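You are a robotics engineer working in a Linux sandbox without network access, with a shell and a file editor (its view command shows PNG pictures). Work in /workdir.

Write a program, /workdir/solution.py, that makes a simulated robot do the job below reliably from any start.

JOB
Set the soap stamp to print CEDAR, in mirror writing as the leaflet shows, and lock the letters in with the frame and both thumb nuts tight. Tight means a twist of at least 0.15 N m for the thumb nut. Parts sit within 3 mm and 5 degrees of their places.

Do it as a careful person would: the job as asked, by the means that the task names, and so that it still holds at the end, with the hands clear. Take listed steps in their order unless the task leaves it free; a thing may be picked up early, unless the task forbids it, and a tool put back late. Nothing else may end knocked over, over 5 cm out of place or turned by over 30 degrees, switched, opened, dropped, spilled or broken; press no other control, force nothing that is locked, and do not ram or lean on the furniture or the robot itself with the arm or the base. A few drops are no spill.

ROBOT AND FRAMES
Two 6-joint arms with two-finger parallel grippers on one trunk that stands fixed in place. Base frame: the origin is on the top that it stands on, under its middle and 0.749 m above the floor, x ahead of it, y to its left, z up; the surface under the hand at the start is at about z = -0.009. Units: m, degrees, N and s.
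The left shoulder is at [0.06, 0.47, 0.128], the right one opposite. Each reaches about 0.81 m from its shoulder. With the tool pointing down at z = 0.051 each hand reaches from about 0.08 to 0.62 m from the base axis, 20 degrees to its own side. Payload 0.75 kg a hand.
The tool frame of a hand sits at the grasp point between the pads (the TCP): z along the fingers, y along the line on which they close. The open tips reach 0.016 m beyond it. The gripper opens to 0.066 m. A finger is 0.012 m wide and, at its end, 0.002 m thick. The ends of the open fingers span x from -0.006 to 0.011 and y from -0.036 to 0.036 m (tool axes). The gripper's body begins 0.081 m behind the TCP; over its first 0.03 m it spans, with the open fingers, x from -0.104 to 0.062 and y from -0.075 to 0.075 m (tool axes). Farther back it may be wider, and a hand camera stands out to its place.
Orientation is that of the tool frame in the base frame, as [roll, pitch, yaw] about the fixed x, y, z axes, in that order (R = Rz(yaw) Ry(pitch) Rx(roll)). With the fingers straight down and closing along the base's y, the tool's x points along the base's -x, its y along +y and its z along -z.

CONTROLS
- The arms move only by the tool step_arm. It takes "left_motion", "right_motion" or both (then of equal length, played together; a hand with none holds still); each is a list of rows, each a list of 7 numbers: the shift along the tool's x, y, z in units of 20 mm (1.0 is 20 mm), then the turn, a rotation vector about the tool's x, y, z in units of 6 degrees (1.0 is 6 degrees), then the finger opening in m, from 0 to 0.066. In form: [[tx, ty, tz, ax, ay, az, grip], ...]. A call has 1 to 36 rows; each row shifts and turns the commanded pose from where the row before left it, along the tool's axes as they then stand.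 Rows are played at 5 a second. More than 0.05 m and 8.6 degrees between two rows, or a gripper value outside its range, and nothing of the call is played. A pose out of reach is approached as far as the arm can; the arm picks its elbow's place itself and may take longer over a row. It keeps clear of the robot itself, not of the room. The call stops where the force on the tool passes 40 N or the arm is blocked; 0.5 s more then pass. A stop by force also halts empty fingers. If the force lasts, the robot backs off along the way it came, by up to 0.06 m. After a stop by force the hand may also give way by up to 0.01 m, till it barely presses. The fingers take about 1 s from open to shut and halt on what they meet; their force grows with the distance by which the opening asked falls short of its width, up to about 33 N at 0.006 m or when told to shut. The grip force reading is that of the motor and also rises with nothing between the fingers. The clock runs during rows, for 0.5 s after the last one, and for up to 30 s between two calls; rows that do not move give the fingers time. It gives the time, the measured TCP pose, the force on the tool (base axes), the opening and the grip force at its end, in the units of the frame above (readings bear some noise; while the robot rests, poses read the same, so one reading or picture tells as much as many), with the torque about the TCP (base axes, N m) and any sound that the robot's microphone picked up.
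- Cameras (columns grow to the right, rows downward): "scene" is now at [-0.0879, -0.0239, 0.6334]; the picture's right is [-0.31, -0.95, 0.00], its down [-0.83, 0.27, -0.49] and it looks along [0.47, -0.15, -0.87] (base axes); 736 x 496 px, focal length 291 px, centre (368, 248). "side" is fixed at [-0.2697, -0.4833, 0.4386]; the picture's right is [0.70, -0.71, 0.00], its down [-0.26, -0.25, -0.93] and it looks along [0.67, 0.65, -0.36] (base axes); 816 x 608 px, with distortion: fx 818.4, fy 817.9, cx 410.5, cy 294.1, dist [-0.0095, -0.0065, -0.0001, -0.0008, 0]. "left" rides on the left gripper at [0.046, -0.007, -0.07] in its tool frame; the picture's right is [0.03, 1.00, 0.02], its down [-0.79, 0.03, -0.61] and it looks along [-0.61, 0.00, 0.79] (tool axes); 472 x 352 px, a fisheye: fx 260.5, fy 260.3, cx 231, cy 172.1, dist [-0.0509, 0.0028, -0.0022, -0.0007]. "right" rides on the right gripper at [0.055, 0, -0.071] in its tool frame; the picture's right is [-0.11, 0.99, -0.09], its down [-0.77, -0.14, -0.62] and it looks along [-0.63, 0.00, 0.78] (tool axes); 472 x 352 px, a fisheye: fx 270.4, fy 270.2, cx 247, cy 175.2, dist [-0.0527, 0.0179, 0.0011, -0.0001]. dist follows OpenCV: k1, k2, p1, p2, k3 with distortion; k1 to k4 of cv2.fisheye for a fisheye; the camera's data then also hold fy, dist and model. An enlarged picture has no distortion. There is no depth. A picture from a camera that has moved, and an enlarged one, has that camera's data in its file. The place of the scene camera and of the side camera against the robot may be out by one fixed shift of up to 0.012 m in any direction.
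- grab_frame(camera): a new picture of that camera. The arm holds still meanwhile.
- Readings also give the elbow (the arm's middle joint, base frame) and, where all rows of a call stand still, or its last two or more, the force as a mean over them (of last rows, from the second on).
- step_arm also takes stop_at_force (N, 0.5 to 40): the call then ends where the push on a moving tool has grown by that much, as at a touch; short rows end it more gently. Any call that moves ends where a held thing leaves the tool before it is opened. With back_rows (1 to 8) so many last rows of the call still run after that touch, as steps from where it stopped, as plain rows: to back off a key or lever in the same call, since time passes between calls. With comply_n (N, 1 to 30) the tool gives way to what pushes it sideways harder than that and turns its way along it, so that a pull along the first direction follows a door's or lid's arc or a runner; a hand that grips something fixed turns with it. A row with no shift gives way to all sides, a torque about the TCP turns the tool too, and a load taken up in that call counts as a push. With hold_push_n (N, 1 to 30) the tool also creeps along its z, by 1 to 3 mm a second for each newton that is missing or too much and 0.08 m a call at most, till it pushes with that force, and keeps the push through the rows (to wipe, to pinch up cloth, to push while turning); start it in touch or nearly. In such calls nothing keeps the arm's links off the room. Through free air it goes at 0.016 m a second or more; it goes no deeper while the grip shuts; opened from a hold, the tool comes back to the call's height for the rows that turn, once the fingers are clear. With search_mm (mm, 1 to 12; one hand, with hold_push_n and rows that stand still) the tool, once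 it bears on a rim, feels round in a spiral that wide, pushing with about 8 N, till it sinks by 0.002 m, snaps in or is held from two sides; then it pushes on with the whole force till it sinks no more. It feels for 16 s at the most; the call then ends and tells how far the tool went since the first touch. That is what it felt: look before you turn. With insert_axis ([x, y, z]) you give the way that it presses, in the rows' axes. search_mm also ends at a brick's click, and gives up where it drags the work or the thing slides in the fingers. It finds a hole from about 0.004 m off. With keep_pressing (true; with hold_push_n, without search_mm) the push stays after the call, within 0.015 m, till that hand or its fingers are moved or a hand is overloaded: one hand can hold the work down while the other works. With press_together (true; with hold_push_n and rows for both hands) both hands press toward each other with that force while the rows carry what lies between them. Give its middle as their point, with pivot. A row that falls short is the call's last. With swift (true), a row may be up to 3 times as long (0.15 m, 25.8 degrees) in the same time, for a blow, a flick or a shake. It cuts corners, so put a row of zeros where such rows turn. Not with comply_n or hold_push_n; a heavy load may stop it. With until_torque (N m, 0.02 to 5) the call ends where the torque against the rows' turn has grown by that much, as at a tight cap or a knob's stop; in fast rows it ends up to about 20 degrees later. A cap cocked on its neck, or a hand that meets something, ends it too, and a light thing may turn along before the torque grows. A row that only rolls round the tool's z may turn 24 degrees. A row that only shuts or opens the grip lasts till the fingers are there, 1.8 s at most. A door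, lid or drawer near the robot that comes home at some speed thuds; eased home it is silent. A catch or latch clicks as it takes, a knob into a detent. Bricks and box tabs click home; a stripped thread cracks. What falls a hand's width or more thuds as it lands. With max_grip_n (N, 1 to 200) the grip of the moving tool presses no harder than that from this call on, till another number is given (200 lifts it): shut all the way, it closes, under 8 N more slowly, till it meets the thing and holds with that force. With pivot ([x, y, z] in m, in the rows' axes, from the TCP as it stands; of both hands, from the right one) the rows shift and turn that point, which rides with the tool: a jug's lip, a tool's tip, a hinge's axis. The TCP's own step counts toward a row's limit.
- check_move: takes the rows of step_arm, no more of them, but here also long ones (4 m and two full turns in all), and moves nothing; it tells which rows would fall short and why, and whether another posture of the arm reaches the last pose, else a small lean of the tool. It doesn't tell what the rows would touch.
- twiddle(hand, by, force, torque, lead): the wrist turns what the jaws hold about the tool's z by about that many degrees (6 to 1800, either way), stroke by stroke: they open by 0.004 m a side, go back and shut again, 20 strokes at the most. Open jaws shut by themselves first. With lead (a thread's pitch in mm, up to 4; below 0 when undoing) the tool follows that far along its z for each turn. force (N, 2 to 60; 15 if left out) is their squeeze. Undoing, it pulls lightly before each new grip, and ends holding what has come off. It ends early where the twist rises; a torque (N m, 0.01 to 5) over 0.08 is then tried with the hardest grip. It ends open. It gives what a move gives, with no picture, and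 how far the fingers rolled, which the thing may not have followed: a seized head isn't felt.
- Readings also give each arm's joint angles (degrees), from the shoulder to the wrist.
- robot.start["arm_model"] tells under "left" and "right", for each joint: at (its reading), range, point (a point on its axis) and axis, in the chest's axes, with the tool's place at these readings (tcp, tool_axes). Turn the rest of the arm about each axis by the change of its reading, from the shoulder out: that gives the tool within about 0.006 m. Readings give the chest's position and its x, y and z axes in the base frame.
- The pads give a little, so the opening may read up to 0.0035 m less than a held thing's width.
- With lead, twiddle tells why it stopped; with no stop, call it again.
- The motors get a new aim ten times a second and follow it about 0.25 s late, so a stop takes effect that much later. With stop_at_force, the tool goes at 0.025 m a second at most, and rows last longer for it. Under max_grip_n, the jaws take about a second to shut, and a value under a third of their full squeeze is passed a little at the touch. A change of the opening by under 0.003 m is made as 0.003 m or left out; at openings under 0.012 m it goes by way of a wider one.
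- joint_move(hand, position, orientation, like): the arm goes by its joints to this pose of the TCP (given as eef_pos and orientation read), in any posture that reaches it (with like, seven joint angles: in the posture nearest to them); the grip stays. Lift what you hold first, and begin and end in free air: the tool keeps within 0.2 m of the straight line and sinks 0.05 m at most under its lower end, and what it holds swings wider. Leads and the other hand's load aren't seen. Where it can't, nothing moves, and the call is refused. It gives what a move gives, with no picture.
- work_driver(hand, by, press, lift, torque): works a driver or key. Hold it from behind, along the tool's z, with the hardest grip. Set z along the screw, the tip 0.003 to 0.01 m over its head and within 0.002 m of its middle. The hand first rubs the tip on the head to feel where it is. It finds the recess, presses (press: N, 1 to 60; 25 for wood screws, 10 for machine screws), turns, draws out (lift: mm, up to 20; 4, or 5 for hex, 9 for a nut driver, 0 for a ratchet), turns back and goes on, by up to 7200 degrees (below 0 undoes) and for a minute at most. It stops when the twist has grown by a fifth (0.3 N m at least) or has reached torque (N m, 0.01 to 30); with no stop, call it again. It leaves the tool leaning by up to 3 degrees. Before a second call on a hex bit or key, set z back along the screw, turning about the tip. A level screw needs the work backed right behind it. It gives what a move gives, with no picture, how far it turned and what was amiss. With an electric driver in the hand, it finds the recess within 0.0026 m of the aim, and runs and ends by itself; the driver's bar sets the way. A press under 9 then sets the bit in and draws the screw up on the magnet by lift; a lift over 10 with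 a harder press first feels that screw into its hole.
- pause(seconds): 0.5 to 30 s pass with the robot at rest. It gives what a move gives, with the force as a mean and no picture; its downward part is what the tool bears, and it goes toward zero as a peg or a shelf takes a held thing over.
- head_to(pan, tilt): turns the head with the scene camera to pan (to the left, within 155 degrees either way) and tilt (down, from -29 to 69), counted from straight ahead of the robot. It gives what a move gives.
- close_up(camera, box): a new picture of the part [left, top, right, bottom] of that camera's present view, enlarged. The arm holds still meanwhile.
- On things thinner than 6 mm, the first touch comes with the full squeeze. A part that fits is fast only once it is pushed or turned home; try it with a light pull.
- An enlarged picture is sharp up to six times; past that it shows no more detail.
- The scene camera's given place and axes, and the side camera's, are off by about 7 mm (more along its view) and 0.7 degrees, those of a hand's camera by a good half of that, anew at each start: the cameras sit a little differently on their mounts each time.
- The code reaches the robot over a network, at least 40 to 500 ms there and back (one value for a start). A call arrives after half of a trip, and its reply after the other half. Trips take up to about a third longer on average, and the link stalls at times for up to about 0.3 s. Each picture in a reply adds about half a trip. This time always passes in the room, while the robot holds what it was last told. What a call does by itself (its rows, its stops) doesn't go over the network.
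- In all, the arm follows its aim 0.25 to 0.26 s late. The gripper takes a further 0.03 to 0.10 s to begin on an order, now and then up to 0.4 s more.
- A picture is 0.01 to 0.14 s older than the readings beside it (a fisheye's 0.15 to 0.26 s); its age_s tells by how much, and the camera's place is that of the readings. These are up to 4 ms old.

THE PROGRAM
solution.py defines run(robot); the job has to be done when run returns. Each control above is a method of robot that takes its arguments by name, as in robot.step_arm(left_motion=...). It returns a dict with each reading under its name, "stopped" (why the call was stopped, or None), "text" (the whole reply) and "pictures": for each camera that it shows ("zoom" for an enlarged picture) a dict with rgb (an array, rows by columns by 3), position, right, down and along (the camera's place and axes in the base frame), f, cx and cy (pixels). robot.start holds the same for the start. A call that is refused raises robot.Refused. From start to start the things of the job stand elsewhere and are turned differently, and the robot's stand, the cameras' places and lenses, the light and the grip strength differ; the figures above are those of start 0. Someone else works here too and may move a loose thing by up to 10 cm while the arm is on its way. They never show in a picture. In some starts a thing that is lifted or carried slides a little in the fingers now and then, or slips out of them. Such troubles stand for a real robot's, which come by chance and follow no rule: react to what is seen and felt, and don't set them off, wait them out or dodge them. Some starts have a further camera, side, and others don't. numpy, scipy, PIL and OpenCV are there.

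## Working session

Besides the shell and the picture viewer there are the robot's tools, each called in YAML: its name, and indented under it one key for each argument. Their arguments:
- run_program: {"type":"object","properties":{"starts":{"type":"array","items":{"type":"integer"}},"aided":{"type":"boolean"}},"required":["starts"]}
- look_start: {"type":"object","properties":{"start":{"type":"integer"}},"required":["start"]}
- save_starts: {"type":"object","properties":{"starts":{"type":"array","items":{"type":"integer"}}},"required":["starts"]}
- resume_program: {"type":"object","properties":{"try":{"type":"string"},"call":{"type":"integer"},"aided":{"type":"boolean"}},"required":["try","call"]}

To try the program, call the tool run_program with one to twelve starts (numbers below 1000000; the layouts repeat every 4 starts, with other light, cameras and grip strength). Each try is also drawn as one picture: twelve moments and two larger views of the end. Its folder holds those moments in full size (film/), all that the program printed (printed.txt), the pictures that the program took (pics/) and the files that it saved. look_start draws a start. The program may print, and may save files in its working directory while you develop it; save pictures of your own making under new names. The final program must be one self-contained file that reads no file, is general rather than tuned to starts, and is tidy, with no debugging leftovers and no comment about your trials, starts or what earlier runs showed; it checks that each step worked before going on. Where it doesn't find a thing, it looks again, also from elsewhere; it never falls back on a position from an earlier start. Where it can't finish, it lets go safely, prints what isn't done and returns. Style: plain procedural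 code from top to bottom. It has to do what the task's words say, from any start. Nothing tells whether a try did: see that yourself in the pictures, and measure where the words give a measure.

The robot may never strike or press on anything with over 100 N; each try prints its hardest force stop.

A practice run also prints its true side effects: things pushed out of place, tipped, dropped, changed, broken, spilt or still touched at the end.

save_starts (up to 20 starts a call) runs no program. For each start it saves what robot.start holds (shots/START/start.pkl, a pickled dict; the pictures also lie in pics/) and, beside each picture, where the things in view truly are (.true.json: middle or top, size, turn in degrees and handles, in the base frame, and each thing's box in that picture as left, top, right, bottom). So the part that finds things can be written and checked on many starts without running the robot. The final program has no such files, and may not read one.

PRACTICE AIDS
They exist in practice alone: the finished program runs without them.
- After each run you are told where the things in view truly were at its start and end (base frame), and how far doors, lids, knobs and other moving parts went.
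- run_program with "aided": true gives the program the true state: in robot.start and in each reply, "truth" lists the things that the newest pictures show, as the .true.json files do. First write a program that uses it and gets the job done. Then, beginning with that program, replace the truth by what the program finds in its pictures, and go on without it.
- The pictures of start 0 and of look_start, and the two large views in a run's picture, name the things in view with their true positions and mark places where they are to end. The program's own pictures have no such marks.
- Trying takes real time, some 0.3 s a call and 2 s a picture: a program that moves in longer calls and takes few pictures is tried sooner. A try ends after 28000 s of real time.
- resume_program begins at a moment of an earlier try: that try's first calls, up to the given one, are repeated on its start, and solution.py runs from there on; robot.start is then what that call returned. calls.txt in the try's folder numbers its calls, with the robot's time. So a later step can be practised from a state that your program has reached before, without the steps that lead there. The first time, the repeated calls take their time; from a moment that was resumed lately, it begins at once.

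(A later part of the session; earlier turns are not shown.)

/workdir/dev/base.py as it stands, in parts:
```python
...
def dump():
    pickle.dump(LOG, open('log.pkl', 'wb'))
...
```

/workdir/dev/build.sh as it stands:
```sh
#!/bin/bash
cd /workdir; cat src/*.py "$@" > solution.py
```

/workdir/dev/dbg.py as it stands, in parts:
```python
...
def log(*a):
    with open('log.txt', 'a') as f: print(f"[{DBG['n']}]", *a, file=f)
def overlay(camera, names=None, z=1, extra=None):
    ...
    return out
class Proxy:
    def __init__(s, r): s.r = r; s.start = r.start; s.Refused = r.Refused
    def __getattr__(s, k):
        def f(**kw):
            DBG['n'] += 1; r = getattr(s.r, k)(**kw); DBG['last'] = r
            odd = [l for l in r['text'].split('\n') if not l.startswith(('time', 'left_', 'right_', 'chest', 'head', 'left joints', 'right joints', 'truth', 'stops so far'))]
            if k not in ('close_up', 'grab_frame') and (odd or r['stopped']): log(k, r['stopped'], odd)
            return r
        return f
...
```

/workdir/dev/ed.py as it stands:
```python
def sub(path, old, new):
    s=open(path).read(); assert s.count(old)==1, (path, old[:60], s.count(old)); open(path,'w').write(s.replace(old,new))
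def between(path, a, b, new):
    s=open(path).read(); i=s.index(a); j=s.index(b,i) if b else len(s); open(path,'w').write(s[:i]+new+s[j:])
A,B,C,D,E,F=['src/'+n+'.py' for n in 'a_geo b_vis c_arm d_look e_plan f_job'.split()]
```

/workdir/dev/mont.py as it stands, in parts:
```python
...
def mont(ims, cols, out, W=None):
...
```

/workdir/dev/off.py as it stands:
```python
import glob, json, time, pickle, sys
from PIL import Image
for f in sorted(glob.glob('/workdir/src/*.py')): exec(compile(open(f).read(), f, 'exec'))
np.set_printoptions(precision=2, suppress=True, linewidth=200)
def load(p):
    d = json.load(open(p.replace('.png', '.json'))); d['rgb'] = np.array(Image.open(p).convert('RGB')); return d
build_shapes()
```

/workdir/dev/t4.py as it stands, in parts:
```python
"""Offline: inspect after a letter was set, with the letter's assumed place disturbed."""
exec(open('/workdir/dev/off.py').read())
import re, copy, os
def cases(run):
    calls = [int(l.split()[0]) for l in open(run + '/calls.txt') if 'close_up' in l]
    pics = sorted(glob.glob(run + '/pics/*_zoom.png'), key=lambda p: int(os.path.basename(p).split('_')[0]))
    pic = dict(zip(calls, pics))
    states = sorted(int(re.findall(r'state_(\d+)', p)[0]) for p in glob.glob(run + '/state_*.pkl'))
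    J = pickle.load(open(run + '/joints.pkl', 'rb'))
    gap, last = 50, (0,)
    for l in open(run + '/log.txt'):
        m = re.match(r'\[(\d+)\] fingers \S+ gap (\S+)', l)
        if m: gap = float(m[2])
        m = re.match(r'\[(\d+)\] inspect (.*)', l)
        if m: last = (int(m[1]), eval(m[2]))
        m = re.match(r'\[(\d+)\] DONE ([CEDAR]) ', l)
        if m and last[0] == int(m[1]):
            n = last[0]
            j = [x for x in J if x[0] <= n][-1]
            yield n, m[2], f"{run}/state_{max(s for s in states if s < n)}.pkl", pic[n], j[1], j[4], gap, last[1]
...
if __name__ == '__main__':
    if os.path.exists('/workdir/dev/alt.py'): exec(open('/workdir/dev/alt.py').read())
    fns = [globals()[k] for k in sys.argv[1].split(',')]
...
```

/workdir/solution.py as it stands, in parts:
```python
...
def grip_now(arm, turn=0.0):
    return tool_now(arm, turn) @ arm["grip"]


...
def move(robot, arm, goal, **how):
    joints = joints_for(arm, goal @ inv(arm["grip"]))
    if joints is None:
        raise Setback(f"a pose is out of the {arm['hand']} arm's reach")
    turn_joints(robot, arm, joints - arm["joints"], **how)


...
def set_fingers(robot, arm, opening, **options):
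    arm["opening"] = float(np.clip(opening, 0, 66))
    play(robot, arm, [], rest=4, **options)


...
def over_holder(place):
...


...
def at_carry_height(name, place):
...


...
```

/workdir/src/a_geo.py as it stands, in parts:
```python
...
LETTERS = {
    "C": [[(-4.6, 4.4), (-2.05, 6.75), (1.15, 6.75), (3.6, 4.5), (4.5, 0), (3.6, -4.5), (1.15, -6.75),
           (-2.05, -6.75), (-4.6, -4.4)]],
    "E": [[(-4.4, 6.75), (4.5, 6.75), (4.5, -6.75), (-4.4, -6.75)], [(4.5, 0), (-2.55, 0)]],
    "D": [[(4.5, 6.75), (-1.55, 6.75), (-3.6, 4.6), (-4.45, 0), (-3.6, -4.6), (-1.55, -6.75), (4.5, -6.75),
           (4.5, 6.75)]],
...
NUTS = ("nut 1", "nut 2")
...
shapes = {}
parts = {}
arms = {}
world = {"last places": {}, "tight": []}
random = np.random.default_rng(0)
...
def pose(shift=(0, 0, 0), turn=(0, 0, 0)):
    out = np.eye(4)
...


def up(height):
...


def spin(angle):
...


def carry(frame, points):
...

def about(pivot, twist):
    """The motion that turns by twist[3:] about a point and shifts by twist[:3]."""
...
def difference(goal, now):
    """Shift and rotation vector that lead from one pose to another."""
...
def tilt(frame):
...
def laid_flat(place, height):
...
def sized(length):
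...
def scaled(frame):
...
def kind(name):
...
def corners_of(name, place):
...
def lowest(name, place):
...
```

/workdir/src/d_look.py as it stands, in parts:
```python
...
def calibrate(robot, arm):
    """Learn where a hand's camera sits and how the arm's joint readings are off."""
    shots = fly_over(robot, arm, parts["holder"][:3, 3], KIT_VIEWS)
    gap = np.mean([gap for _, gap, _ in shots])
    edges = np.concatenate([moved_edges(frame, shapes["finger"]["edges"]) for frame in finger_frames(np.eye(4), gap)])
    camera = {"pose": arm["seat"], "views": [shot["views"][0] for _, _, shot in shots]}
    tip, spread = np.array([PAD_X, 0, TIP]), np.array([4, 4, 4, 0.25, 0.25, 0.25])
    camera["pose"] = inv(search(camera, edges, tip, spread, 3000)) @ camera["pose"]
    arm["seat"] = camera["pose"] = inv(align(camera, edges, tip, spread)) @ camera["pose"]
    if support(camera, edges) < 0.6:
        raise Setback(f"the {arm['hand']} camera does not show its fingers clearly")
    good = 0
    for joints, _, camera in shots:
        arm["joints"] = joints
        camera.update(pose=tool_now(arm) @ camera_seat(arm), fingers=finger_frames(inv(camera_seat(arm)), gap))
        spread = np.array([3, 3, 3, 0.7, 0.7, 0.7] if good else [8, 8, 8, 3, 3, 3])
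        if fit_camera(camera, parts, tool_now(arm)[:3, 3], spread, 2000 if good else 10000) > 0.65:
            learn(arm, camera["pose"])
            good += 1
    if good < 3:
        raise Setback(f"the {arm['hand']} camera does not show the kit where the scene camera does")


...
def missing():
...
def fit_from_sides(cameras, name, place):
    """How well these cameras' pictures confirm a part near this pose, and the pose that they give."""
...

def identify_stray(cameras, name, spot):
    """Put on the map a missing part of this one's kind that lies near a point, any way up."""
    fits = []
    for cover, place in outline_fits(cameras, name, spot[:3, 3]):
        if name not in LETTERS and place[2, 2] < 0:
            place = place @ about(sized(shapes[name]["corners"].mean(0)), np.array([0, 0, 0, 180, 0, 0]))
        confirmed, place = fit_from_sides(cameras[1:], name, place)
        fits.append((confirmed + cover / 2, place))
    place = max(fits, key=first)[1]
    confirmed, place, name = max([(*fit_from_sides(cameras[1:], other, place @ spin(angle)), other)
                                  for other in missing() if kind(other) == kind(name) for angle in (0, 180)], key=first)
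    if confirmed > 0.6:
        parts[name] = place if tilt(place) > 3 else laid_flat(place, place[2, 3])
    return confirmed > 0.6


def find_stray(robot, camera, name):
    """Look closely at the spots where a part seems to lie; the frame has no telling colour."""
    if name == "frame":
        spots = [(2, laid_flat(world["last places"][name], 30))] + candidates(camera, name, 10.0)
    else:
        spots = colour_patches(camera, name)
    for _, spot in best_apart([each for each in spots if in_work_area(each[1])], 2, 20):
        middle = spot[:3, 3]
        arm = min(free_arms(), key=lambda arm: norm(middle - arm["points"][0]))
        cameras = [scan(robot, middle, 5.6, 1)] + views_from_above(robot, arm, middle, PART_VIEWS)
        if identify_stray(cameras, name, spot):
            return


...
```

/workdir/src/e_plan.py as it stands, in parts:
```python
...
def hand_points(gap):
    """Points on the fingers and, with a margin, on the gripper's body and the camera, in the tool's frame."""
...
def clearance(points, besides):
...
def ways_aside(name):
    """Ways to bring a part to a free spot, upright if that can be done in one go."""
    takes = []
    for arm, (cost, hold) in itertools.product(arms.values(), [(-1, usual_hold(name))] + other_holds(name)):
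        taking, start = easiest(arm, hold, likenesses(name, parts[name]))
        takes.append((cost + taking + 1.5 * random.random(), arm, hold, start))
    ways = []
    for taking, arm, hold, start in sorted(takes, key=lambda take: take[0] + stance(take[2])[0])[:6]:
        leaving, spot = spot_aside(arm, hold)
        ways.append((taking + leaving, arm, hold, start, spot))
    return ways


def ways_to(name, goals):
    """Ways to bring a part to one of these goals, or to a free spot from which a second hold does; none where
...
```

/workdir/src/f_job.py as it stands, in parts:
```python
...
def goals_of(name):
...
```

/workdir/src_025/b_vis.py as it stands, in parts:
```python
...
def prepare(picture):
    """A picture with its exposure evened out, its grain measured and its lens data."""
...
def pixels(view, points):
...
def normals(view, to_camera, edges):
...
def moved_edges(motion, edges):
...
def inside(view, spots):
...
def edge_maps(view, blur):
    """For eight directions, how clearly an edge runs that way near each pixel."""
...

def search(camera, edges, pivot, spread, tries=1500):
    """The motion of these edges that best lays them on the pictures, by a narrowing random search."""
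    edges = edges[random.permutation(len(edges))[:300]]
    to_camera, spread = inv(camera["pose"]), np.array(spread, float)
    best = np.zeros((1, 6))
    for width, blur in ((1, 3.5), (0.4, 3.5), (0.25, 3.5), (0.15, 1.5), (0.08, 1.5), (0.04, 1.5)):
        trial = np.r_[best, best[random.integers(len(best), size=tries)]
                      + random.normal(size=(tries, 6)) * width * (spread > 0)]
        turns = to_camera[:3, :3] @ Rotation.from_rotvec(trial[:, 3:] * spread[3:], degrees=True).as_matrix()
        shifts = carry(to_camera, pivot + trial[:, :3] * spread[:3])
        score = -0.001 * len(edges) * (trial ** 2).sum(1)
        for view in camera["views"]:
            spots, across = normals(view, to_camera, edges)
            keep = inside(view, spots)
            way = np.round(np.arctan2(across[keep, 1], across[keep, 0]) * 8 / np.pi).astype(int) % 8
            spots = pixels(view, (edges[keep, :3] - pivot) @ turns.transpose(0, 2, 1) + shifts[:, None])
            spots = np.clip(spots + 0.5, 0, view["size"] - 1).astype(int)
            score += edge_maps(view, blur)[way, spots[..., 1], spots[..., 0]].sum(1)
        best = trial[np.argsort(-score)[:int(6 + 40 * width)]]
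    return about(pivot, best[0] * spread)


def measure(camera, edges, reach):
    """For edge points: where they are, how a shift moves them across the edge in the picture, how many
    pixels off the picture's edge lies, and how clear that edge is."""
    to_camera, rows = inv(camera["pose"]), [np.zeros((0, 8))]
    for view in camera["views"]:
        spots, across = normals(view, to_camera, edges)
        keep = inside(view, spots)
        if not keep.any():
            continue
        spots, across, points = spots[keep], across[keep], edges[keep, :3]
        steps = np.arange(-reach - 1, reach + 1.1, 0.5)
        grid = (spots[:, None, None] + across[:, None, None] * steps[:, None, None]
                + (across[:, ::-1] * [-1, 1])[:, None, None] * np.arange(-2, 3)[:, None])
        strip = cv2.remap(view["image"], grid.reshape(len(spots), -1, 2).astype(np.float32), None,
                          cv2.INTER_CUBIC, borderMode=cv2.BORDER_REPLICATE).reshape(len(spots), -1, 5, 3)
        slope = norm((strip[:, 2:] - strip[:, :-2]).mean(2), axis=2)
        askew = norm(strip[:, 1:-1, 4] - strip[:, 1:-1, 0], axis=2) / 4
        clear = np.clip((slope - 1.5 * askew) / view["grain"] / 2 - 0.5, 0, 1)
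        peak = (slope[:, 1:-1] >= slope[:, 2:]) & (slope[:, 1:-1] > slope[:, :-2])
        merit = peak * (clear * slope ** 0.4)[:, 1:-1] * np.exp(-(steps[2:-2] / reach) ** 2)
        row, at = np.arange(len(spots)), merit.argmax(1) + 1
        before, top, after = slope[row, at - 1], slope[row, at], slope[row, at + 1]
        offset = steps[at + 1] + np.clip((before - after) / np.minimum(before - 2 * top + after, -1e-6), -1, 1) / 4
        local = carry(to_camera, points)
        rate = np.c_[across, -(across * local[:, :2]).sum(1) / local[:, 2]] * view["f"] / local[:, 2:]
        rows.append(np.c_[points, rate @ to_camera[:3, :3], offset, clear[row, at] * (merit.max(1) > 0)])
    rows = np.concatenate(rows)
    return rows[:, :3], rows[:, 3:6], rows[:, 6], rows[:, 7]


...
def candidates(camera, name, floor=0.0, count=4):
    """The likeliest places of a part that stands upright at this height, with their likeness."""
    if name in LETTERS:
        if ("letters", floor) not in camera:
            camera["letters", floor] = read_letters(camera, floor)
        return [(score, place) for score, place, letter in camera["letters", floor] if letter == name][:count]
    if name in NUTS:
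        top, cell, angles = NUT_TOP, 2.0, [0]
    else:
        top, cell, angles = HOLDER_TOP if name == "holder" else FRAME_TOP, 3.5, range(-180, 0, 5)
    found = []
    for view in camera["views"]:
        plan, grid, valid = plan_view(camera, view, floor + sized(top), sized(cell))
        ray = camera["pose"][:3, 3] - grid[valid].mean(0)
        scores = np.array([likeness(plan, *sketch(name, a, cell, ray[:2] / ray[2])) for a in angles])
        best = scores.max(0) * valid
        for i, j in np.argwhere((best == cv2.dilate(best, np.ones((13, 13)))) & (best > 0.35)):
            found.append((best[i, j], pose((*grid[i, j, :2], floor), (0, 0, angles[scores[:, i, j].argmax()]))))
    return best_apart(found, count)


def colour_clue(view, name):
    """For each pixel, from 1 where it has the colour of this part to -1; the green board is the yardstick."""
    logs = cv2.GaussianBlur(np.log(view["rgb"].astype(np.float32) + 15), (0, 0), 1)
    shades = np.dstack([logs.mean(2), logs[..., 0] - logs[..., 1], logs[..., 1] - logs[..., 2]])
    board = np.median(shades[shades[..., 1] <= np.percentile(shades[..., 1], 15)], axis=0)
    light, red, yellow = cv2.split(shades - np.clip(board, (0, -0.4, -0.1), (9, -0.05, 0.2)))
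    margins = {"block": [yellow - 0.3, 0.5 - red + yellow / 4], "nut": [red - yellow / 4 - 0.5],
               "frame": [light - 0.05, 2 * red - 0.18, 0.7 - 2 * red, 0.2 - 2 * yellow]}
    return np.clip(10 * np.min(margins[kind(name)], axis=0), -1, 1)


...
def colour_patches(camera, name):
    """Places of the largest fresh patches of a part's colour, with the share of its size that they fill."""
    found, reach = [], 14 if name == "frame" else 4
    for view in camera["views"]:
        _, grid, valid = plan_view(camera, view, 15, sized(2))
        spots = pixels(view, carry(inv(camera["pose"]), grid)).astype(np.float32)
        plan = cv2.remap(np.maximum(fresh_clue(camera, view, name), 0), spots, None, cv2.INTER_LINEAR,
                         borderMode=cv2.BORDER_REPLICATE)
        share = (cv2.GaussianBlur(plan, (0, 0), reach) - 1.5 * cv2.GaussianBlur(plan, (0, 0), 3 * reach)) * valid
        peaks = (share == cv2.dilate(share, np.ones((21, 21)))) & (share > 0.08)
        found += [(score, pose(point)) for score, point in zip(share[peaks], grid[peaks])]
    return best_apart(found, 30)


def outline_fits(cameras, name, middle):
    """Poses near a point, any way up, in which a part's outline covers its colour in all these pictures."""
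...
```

View /workdir/m.png

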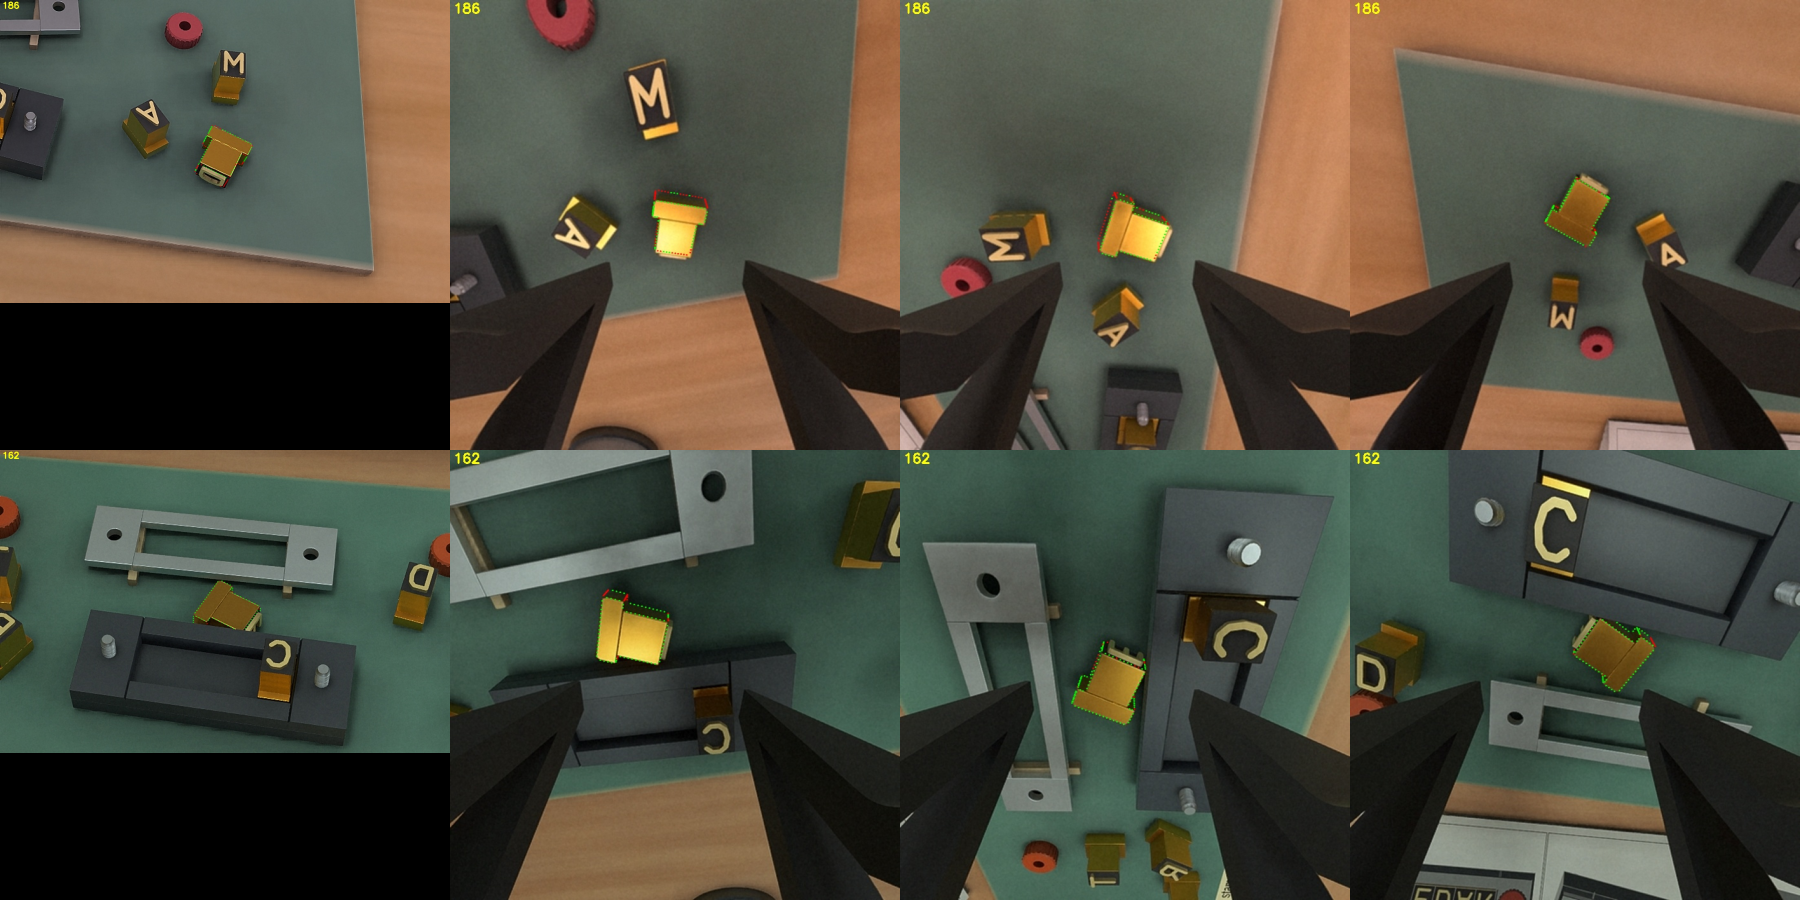

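```bash
cd /workdir && cat > /tmp/e.py <<'EOF'
exec(open('/workdir/dev/ed.py').read())
between(B, 'def search(camera', 'def measure(', '''def search(cameras, edges, pivot, spread, tries):
    """The motion of these edges that best lays them on the pictures, by a narrowing random search."""
    edges = edges[random.permutation(len(edges))[:300]]
    views = [(view, inv(camera["pose"])) for camera in cameras for view in camera["views"]]
    best, spread = np.zeros((1, 6)), np.array(spread, float)
    for width, blur in ((1, 3.5), (0.4, 3.5), (0.25, 3.5), (0.15, 1.5), (0.08, 1.5), (0.04, 1.5)):
        trial = np.r_[best, best[random.integers(len(best), size=tries)]
                      + random.normal(size=(tries, 6)) * width * (spread > 0)]
        turns = Rotation.from_rotvec(trial[:, 3:] * spread[3:], degrees=True).as_matrix()
        score = -0.001 * len(edges) * (trial ** 2).sum(1)
        for view, to_camera in views:
            spots, across = normals(view, to_camera, edges)
            keep = inside(view, spots)
            way = np.round(np.arctan2(across[keep, 1], across[keep, 0]) * 8 / np.pi).astype(int) % 8
            spots = pixels(view, (edges[keep, :3] - pivot) @ (to_camera[:3, :3] @ turns).transpose(0, 2, 1)
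                           + carry(to_camera, pivot + trial[:, None, :3] * spread[:3]))
            spots = np.clip(spots + 0.5, 0, view["size"] - 1).astype(int)
            score += edge_maps(view, blur)[way, spots[..., 1], spots[..., 0]].sum(1)
        best = trial[np.argsort(-score)[:int(6 + 40 * width)]]
    return about(pivot, best[0] * spread)


''')
import re
for p in (B, D):
    s = open(p).read(); open(p, 'w').write(s.replace('search(camera,', 'search([camera],'))
EOF
python3 /tmp/e.py; grep -n "search(" src/*.py; cat > dev/t5.py <<'EOF'
"""Offline: find the dropped frame."""
exec(open('/workdir/dev/off.py').read())
exec(open('/workdir/dev/dbg.py').read().split('class Proxy')[0])
sys.path.insert(0, '/workdir/dev'); from mont import mont
exec(open('/workdir/dev/alt.py').read())
ims = []
for f in sys.argv[1:]:
    cams, name, spot, p, w = pickle.load(open(f, 'rb'))
    if name != 'frame': continue
    parts.clear(); parts.update(p); world.update(w)
    for c in cams: c['views'] = [prepare(v) for v in c['views']]
    t = time.process_time()
    fits = [fit_from_sides(cams[1:], name, pl) for _, pl in edge_fits(cams, spot)]
    fits.sort(key=first, reverse=True)
    c, pl = fits[0]
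    print(f[9:17], spot[:2, 3], [round(float(a), 2) for a, _ in fits], pl[:3, 3], round(tilt(pl)), round(lowest(name, pl), 1), round(time.process_time() - t), flush=True)
    parts[name] = pl
    ims += [overlay(cams[2], [name])[0]]
mont(ims, 4, '/workdir/m.png', 450)
EOF
cat > dev/alt.py <<'EOF'
def coarse(camera):
    view = camera["views"][0]
    cx, cy = (view["centre"] + 0.5) / 4
    small = cv2.resize(view["rgb"], None, fx=0.25, fy=0.25, interpolation=cv2.INTER_AREA)
    return dict(camera, views=[prepare({"rgb": small, "f": view["f"] / 4, "cx": cx, "cy": cy})])
def edge_fits(cameras, spot):
    rough, fits = [coarse(camera) for camera in cameras], []
    for y, z, roll in itertools.product((-40, 0, 40), (-20, 15), (0, 60, -60)):
        place = spot @ pose((0, y, z), (roll, 0, 0))
        for views, spread in ((rough, (15, 15, 10, 8, 15, 8)), (cameras, (3, 3, 3, 2, 5, 2))):
            place = search(views, moved_edges(scaled(place), shapes["frame"]["edges"][::3]), place[:3, 3], spread, 1500) @ place
        fits.append((0, place))
    return fits
EOF
python3 dev/t5.py runs/027_start*/stray_*.pkl
```

```text
src/b_vis.py:99:def search(cameras, edges, pivot, spread, tries):
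src/b_vis.py:189:        place = search([camera], edges, pivot, spread, tries) @ place
src/b_vis.py:202:        camera["pose"] = inv(search([camera], all_edges(camera, names), pivot, spread, tries)) @ camera["pose"]
src/d_look.py:134:    camera["pose"] = inv(search([camera], edges, tip, spread, 3000)) @ camera["pose"]
start58/ [242.04  85.51] [0.94, 0.94, 0.94, 0.94, 0.94, 0.63, 0.62, 0.51, 0.48, 0.46, 0.41, 0.39, 0.36, 0.33, 0.32, 0.3, 0.0, 0.0] [284.76  91.01   4.24] 11 -0.5 11
start59/ [298.56  -0.16] [0.9, 0.55, 0.51, 0.5, 0.5, 0.48, 0.47, 0.44, 0.43, 0.4, 0.4, 0.4, 0.39, 0.39, 0.36, 0.33, 0.32, 0.28] [374.92  -6.65   6.52] 10 0.3 10
start60/ [289.08  24.73] [0.97, 0.97, 0.97, 0.97, 0.57, 0.57, 0.56, 0.56, 0.52, 0.52, 0.48, 0.38, 0.37, 0.37, 0.37, 0.35, 0.24, 0.0] [324.06  15.58  14.3 ] 38 -0.3 10
start61/ [260.06 116.38] [0.9, 0.9, 0.9, 0.9, 0.9, 0.9, 0.9, 0.73, 0.59, 0.58, 0.51, 0.45, 0.41, 0.41, 0.34, 0.3, 0.26, 0.17] [297.2  116.67   3.73] 11 -0.5 10
start62/ [260.83  73.57] [0.97, 0.97, 0.97, 0.97, 0.97, 0.97, 0.97, 0.53, 0.53, 0.52, 0.52, 0.52, 0.52, 0.48, 0.45, 0.38, 0.37, 0.31] [287.02  74.18   5.12] 11 -0.4 11
start63/ [327.05  -2.14] [0.92, 0.92, 0.92, 0.92, 0.92, 0.92, 0.55, 0.53, 0.49, 0.49, 0.47, 0.45, 0.45, 0.4, 0.37, 0.34, 0.33, 0.32] [363.64  -3.33   5.67] 11 0.5 11
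start64/ [324.96  20.74] [0.97, 0.97, 0.97, 0.97, 0.97, 0.97, 0.63, 0.57, 0.57, 0.57, 0.55, 0.49, 0.47, 0.43, 0.39, 0.34, 0.33, 0.23] [355.98  14.65   7.19] 0 7.1 11
start65/ [355.79 127.81] [0.92, 0.92, 0.92, 0.92, 0.92, 0.92, 0.92, 0.92, 0.92, 0.92, 0.92, 0.92, 0.92, 0.59, 0.46, 0.43, 0.38, 0.38] [363.53 127.45   7.63] 1 7.1 11
```

```bash
cd /workdir && cat > /tmp/e.py <<'EOF'
exec(open('/workdir/dev/ed.py').read())
open(B, 'a').write('''

def coarse_copy(camera):
    view = camera["views"][0]
    cx, cy = (view["centre"] + 0.5) / 4
    small = cv2.resize(view["rgb"], None, fx=0.25, fy=0.25, interpolation=cv2.INTER_AREA)
    return dict(camera, views=[prepare({"rgb": small, "f": view["f"] / 4, "cx": cx, "cy": cy})])


def frame_fits(cameras, guess):
    """Poses near a guess, rolled any way, in which the frame's edges match all these pictures."""
    stages, fits = ((list(map(coarse_copy, cameras)), (15, 15, 10, 8, 15, 8)), (cameras, (3, 3, 3, 2, 5, 2))), []
    for y, z, roll_angle in itertools.product((-70, -35, 0, 35, 70), (-20, 15), (0, 60, -60)):
        place = guess @ pose((0, y, z), (roll_angle, 0, 0))
        for copies, spread in stages:
            edges = moved_edges(scaled(place), shapes["frame"]["edges"][::3])
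            place = search(copies, edges, place[:3, 3], spread, 1500) @ place
        fits.append((0, place))
    return fits
''')
sub(B, '''    margins = {"block": [yellow - 0.3, 0.5 - red + yellow / 4], "nut": [red - yellow / 4 - 0.5],
               "frame": [light - 0.05, 2 * red - 0.18, 0.7 - 2 * red, 0.2 - 2 * yellow]}
    return np.clip(10 * np.min(margins[kind(name)], axis=0), -1, 1)''',
'''    redness = red - yellow / 4 - 0.5
    return np.clip(10 * (redness if name in NUTS else np.minimum(yellow - 0.3, -redness)), -1, 1)''')
sub(B, '''    """For each pixel, from 1 where it has the colour of this part to -1; the green board is the yardstick."""''',
'''    """For each pixel, from 1 where it has this nut's or block's colour to -1; the green board is the yardstick."""''')
sub(B, '''    shades = np.dstack([logs.mean(2), logs[..., 0] - logs[..., 1], logs[..., 1] - logs[..., 2]])
    board = np.median(shades[shades[..., 1] <= np.percentile(shades[..., 1], 15)], axis=0)
    light, red, yellow = cv2.split(shades - np.clip(board, (0, -0.4, -0.1), (9, -0.05, 0.2)))
''', '''    shades = logs[..., :2] - logs[..., 1:]
    board = np.median(shades[shades[..., 0] <= np.percentile(shades[..., 0], 15)], axis=0)
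    red, yellow = cv2.split(shades - np.clip(board, (-0.4, -0.1), (-0.05, 0.2)))
''')
sub(B, '''    found, reach = [], 14 if name == "frame" else 4
''', '''    found = []
''')
sub(B, "(cv2.GaussianBlur(plan, (0, 0), reach) - 1.5 * cv2.GaussianBlur(plan, (0, 0), 3 * reach))", "(cv2.GaussianBlur(plan, (0, 0), 4) - 1.5 * cv2.GaussianBlur(plan, (0, 0), 12))")
between(D, 'def identify_stray(', 'def find_stray(', '''def come_to_rest(name, place):
    """A measured pose, levelled where the part all but stands upright or a block all but lies on its flank."""
    if tilt(place) < 3:
        return laid_flat(place, place[2, 3])
    if name in LETTERS and abs(place[2, 0]) > 0.985 and lowest(name, place) < -1:
        turn = np.degrees(np.cross(place[:3, 0] * place[2, 0], (0, 0, 1)))
        place = about(corners_of(name, place).mean(0), np.r_[0, 0, 0, turn]) @ place
    return up(max(0, -lowest(name, place))) @ place


def identify_stray(cameras, name, spot):
    """Put on the map a missing part of this one's kind that lies near a spot, any way up."""
    fits = []
    for cover, place in frame_fits(cameras, spot) if name == "frame" else outline_fits(cameras, name, spot[:3, 3]):
        if name not in LETTERS and place[2, 2] < 0:
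            place = place @ about(sized(shapes[name]["corners"].mean(0)), np.array([0, 0, 0, 180, 0, 0]))
        confirmed, place = fit_from_sides(cameras[1:], name, place)
        fits.append((confirmed + cover / 2, place))
    place = max(fits, key=first)[1]
    confirmed, place, name = max([(*fit_from_sides(cameras[1:], other, place @ spin(angle)), other)
                                  for other in missing() if kind(other) == kind(name) for angle in (0, 180)], key=first)
    if confirmed > (0.75 if name == "frame" else 0.6):
        parts[name] = come_to_rest(name, place)
    return name in parts


''')
sub(E, '''        ways.append((taking + leaving, arm, hold, start, spot))
''', '''        idle = norm(difference(spot, start)) < 20
        ways.append((taking + leaving + 10 * idle, arm, hold, start, spot))
''')
EOF
python3 /tmp/e.py; cat > dev/t5.py <<'EOF'
"""Offline: find the dropped part and plan its rescue."""
exec(open('/workdir/dev/off.py').read())
for f in sys.argv[2:]:
    cams, name, spot, p, w = pickle.load(open(f, 'rb'))
    if kind(name) != sys.argv[1]: continue
    if spot.shape != (4, 4): spot = pose(spot)
    st = sorted(glob.glob(f.split('stray')[0] + 'state_*.pkl'))[0]
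    arms.update(pickle.load(open(st, 'rb'))[1])
    for a in arms.values(): a['held'] = None
    parts.clear(); parts.update(p); world.update(w)
    for c in cams: c['views'] = [prepare(v) for v in c['views']]
    t = time.process_time()
    cache = f.replace('stray', 'found')
    try: parts.update(pickle.load(open(cache, 'rb')))
    except FileNotFoundError:
        identify_stray(cams, name, spot); pickle.dump(parts, open(cache, 'wb'))
    pl = parts[name]
    print(f[9:17], pl[:3, 3], round(tilt(pl)), round(lowest(name, pl), 1), round(time.process_time() - t), end=' ')
    goals = [] if name in LETTERS and tilt(pl) > 5 else goals_of(name)
    ways = ways_to(name, goals) if goals else []
    cost, arm, hold, a, b = min(ways or ways_aside(name), key=first); g = hold['grip']
    pts = carry(a @ inv(g), hand_points(hold['width'] + 9))
    print('direct' if ways else 'aside', round(cost, 1), arm['hand'], 'w', round(float(hold['width'])), 'room', round(float(clearance(pts, name)), 1), 'low', round(pts[:, 2].min(), 1), *[x for p in (a, b) for x in (p[:3, 3].round(), 'tilt', round(tilt(p)), 'lean', round(180 - tilt(p @ inv(g))))], flush=True)
EOF
python3 dev/t5.py frame runs/027_start*/stray_*.pkl & python3 dev/t5.py block runs/027_start60/stray_*.pkl > /tmp/b.txt; wait; cat /tmp/b.txt
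```

```text
start58/ [284.76  91.01   4.73] 11 0.0 17 aside 2.0 left w 10 room 11.4 low 5.5 [285.  91.   5.] tilt 11 lean 12 [337. 102.   7.] tilt 0 lean 5
start59/ [374.92  -6.65   6.52] 10 0.3 18 aside 4.3 right w 10 room 23.1 low 7.1 [375.  -7.   7.] tilt 10 lean 12 [400.   2.   8.] tilt 0 lean 5
start60/ [324.06  15.58  14.56] 38 0.0 19 aside 7.6 right w 10 room 4.6 low 18.3 [324.  16.  15.] tilt 38 lean 39 [381.   3.   7.] tilt 0 lean 5
start61/ [297.2  116.67   4.2 ] 11 0.0 19 aside 2.6 left w 9 room 13.8 low 4.4 [297. 117.   4.] tilt 11 lean 12 [346. 119.   8.] tilt 0 lean 5
start62/ [287.02  74.18   5.56] 11 0.0 20 aside 2.2 left w 10 room 20.7 low 6.3 [287.  74.   6.] tilt 11 lean 13 [327.  85.   8.] tilt 0 lean 5
start63/ [363.64  -3.33   5.67] 11 0.5 17 aside 4.8 left w 10 room 18.0 low 5.7 [364.  -3.   6.] tilt 11 lean 18 [396.  -2.   8.] tilt 0 lean 15
start64/ [355.98  14.65   7.19] 0 7.2 16 direct 5.6 left w 46 room 6.4 low 6.2 [356.  15.   7.] tilt 0 lean 0 [286.  31.  24.] tilt 0 lean 0
start65/ [363.53 127.45   7.63] 0 7.6 16 direct 5.4 left w 40 room 7.9 low 6.6 [364. 127.   8.] tilt 0 lean 0 [253. 127.  21.] tilt 0 lean 0
start60/ [333.26 -97.13   9.53] 90 0.2 5 aside 10.3 left w 23 room 6.0 low 2.8 [333. -97.  10.] tilt 90 lean 35 [363. 203.   2.] tilt 15 lean 40
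start60/ [ 262.7 -181.2    9.3] 90 0.0 5 aside 9.6 right w 23 room 10.5 low 2.6 [ 263. -181.    9.] tilt 90 lean 35 [ 263. -177.    2.] tilt 15 lean 40
start60/ [ 263.63 -181.32    9.32] 90 0.0 5 aside 10.8 right w 23 room 9.6 low 2.6 [ 264. -181.    9.] tilt 90 lean 35 [ 263. -177.    2.] tilt 15 lean 40
start60/ [ 262.44 -181.8     9.33] 90 0.0 5 aside 9.7 right w 23 room 10.6 low 2.6 [ 262. -182.    9.] tilt 90 lean 35 [ 263. -177.    2.] tilt 15 lean 40
start60/ [ 262.6  -180.89    9.42] 90 0.1 5 aside 10.0 right w 23 room 10.2 low 2.7 [ 263. -181.    9.] tilt 90 lean 35 [ 263. -177.    2.] tilt 15 lean 40
start60/ [ 264.98 -181.34    9.28] 90 0.0 5 aside 10.4 right w 23 room 8.0 low 2.6 [ 265. -181.    9.] tilt 90 lean 35 [ 263. -177.    2.] tilt 15 lean 40
```

```bash
cd /workdir
cat > dev/drop.py <<'EOF'


DR = np.random.default_rng()
DROPS = {'frame': 3, 'nut 1': 1, 'nut 2': 1}
_travel = travel
def travel(robot, arm, place):
    name = arm['held']
    if name and DROPS.get(name) and over_holder(place) and not over_holder(grip_now(arm)):
        DROPS[name] -= 1
        here = grip_now(arm); goal = at_carry_height(name, place); way = (goal - here)[:3, 3] * (1, 1, 0); way /= norm(way)
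        short = DR.uniform(-10, 30 if name == 'frame' else 50)
        goal = pose(-way * short) @ about(goal[:3, 3], np.r_[0, 0, 3, DR.normal(size=3) * (2 if name == 'frame' else 6)]) @ goal
        try:
            _travel(robot, arm, goal)
            log('INJECT drop', name, round(short))
            arm['held'] = None; arm['opening'] = arm['gap'] + 12
            move(robot, arm, pose(way * 10) @ goal, pace=14.0)
        except Setback: pass
        arm['held'] = name
        set_fingers(robot, arm, 0)
    _travel(robot, arm, place)
EOF
dev/build.sh && python3 dev/lint.py | grep -v "unused local"; awk 'length > 120' solution.py; dev/build.sh dev/dbg.py dev/drop.py
```

```text
unused globals set()
1941 lines
```

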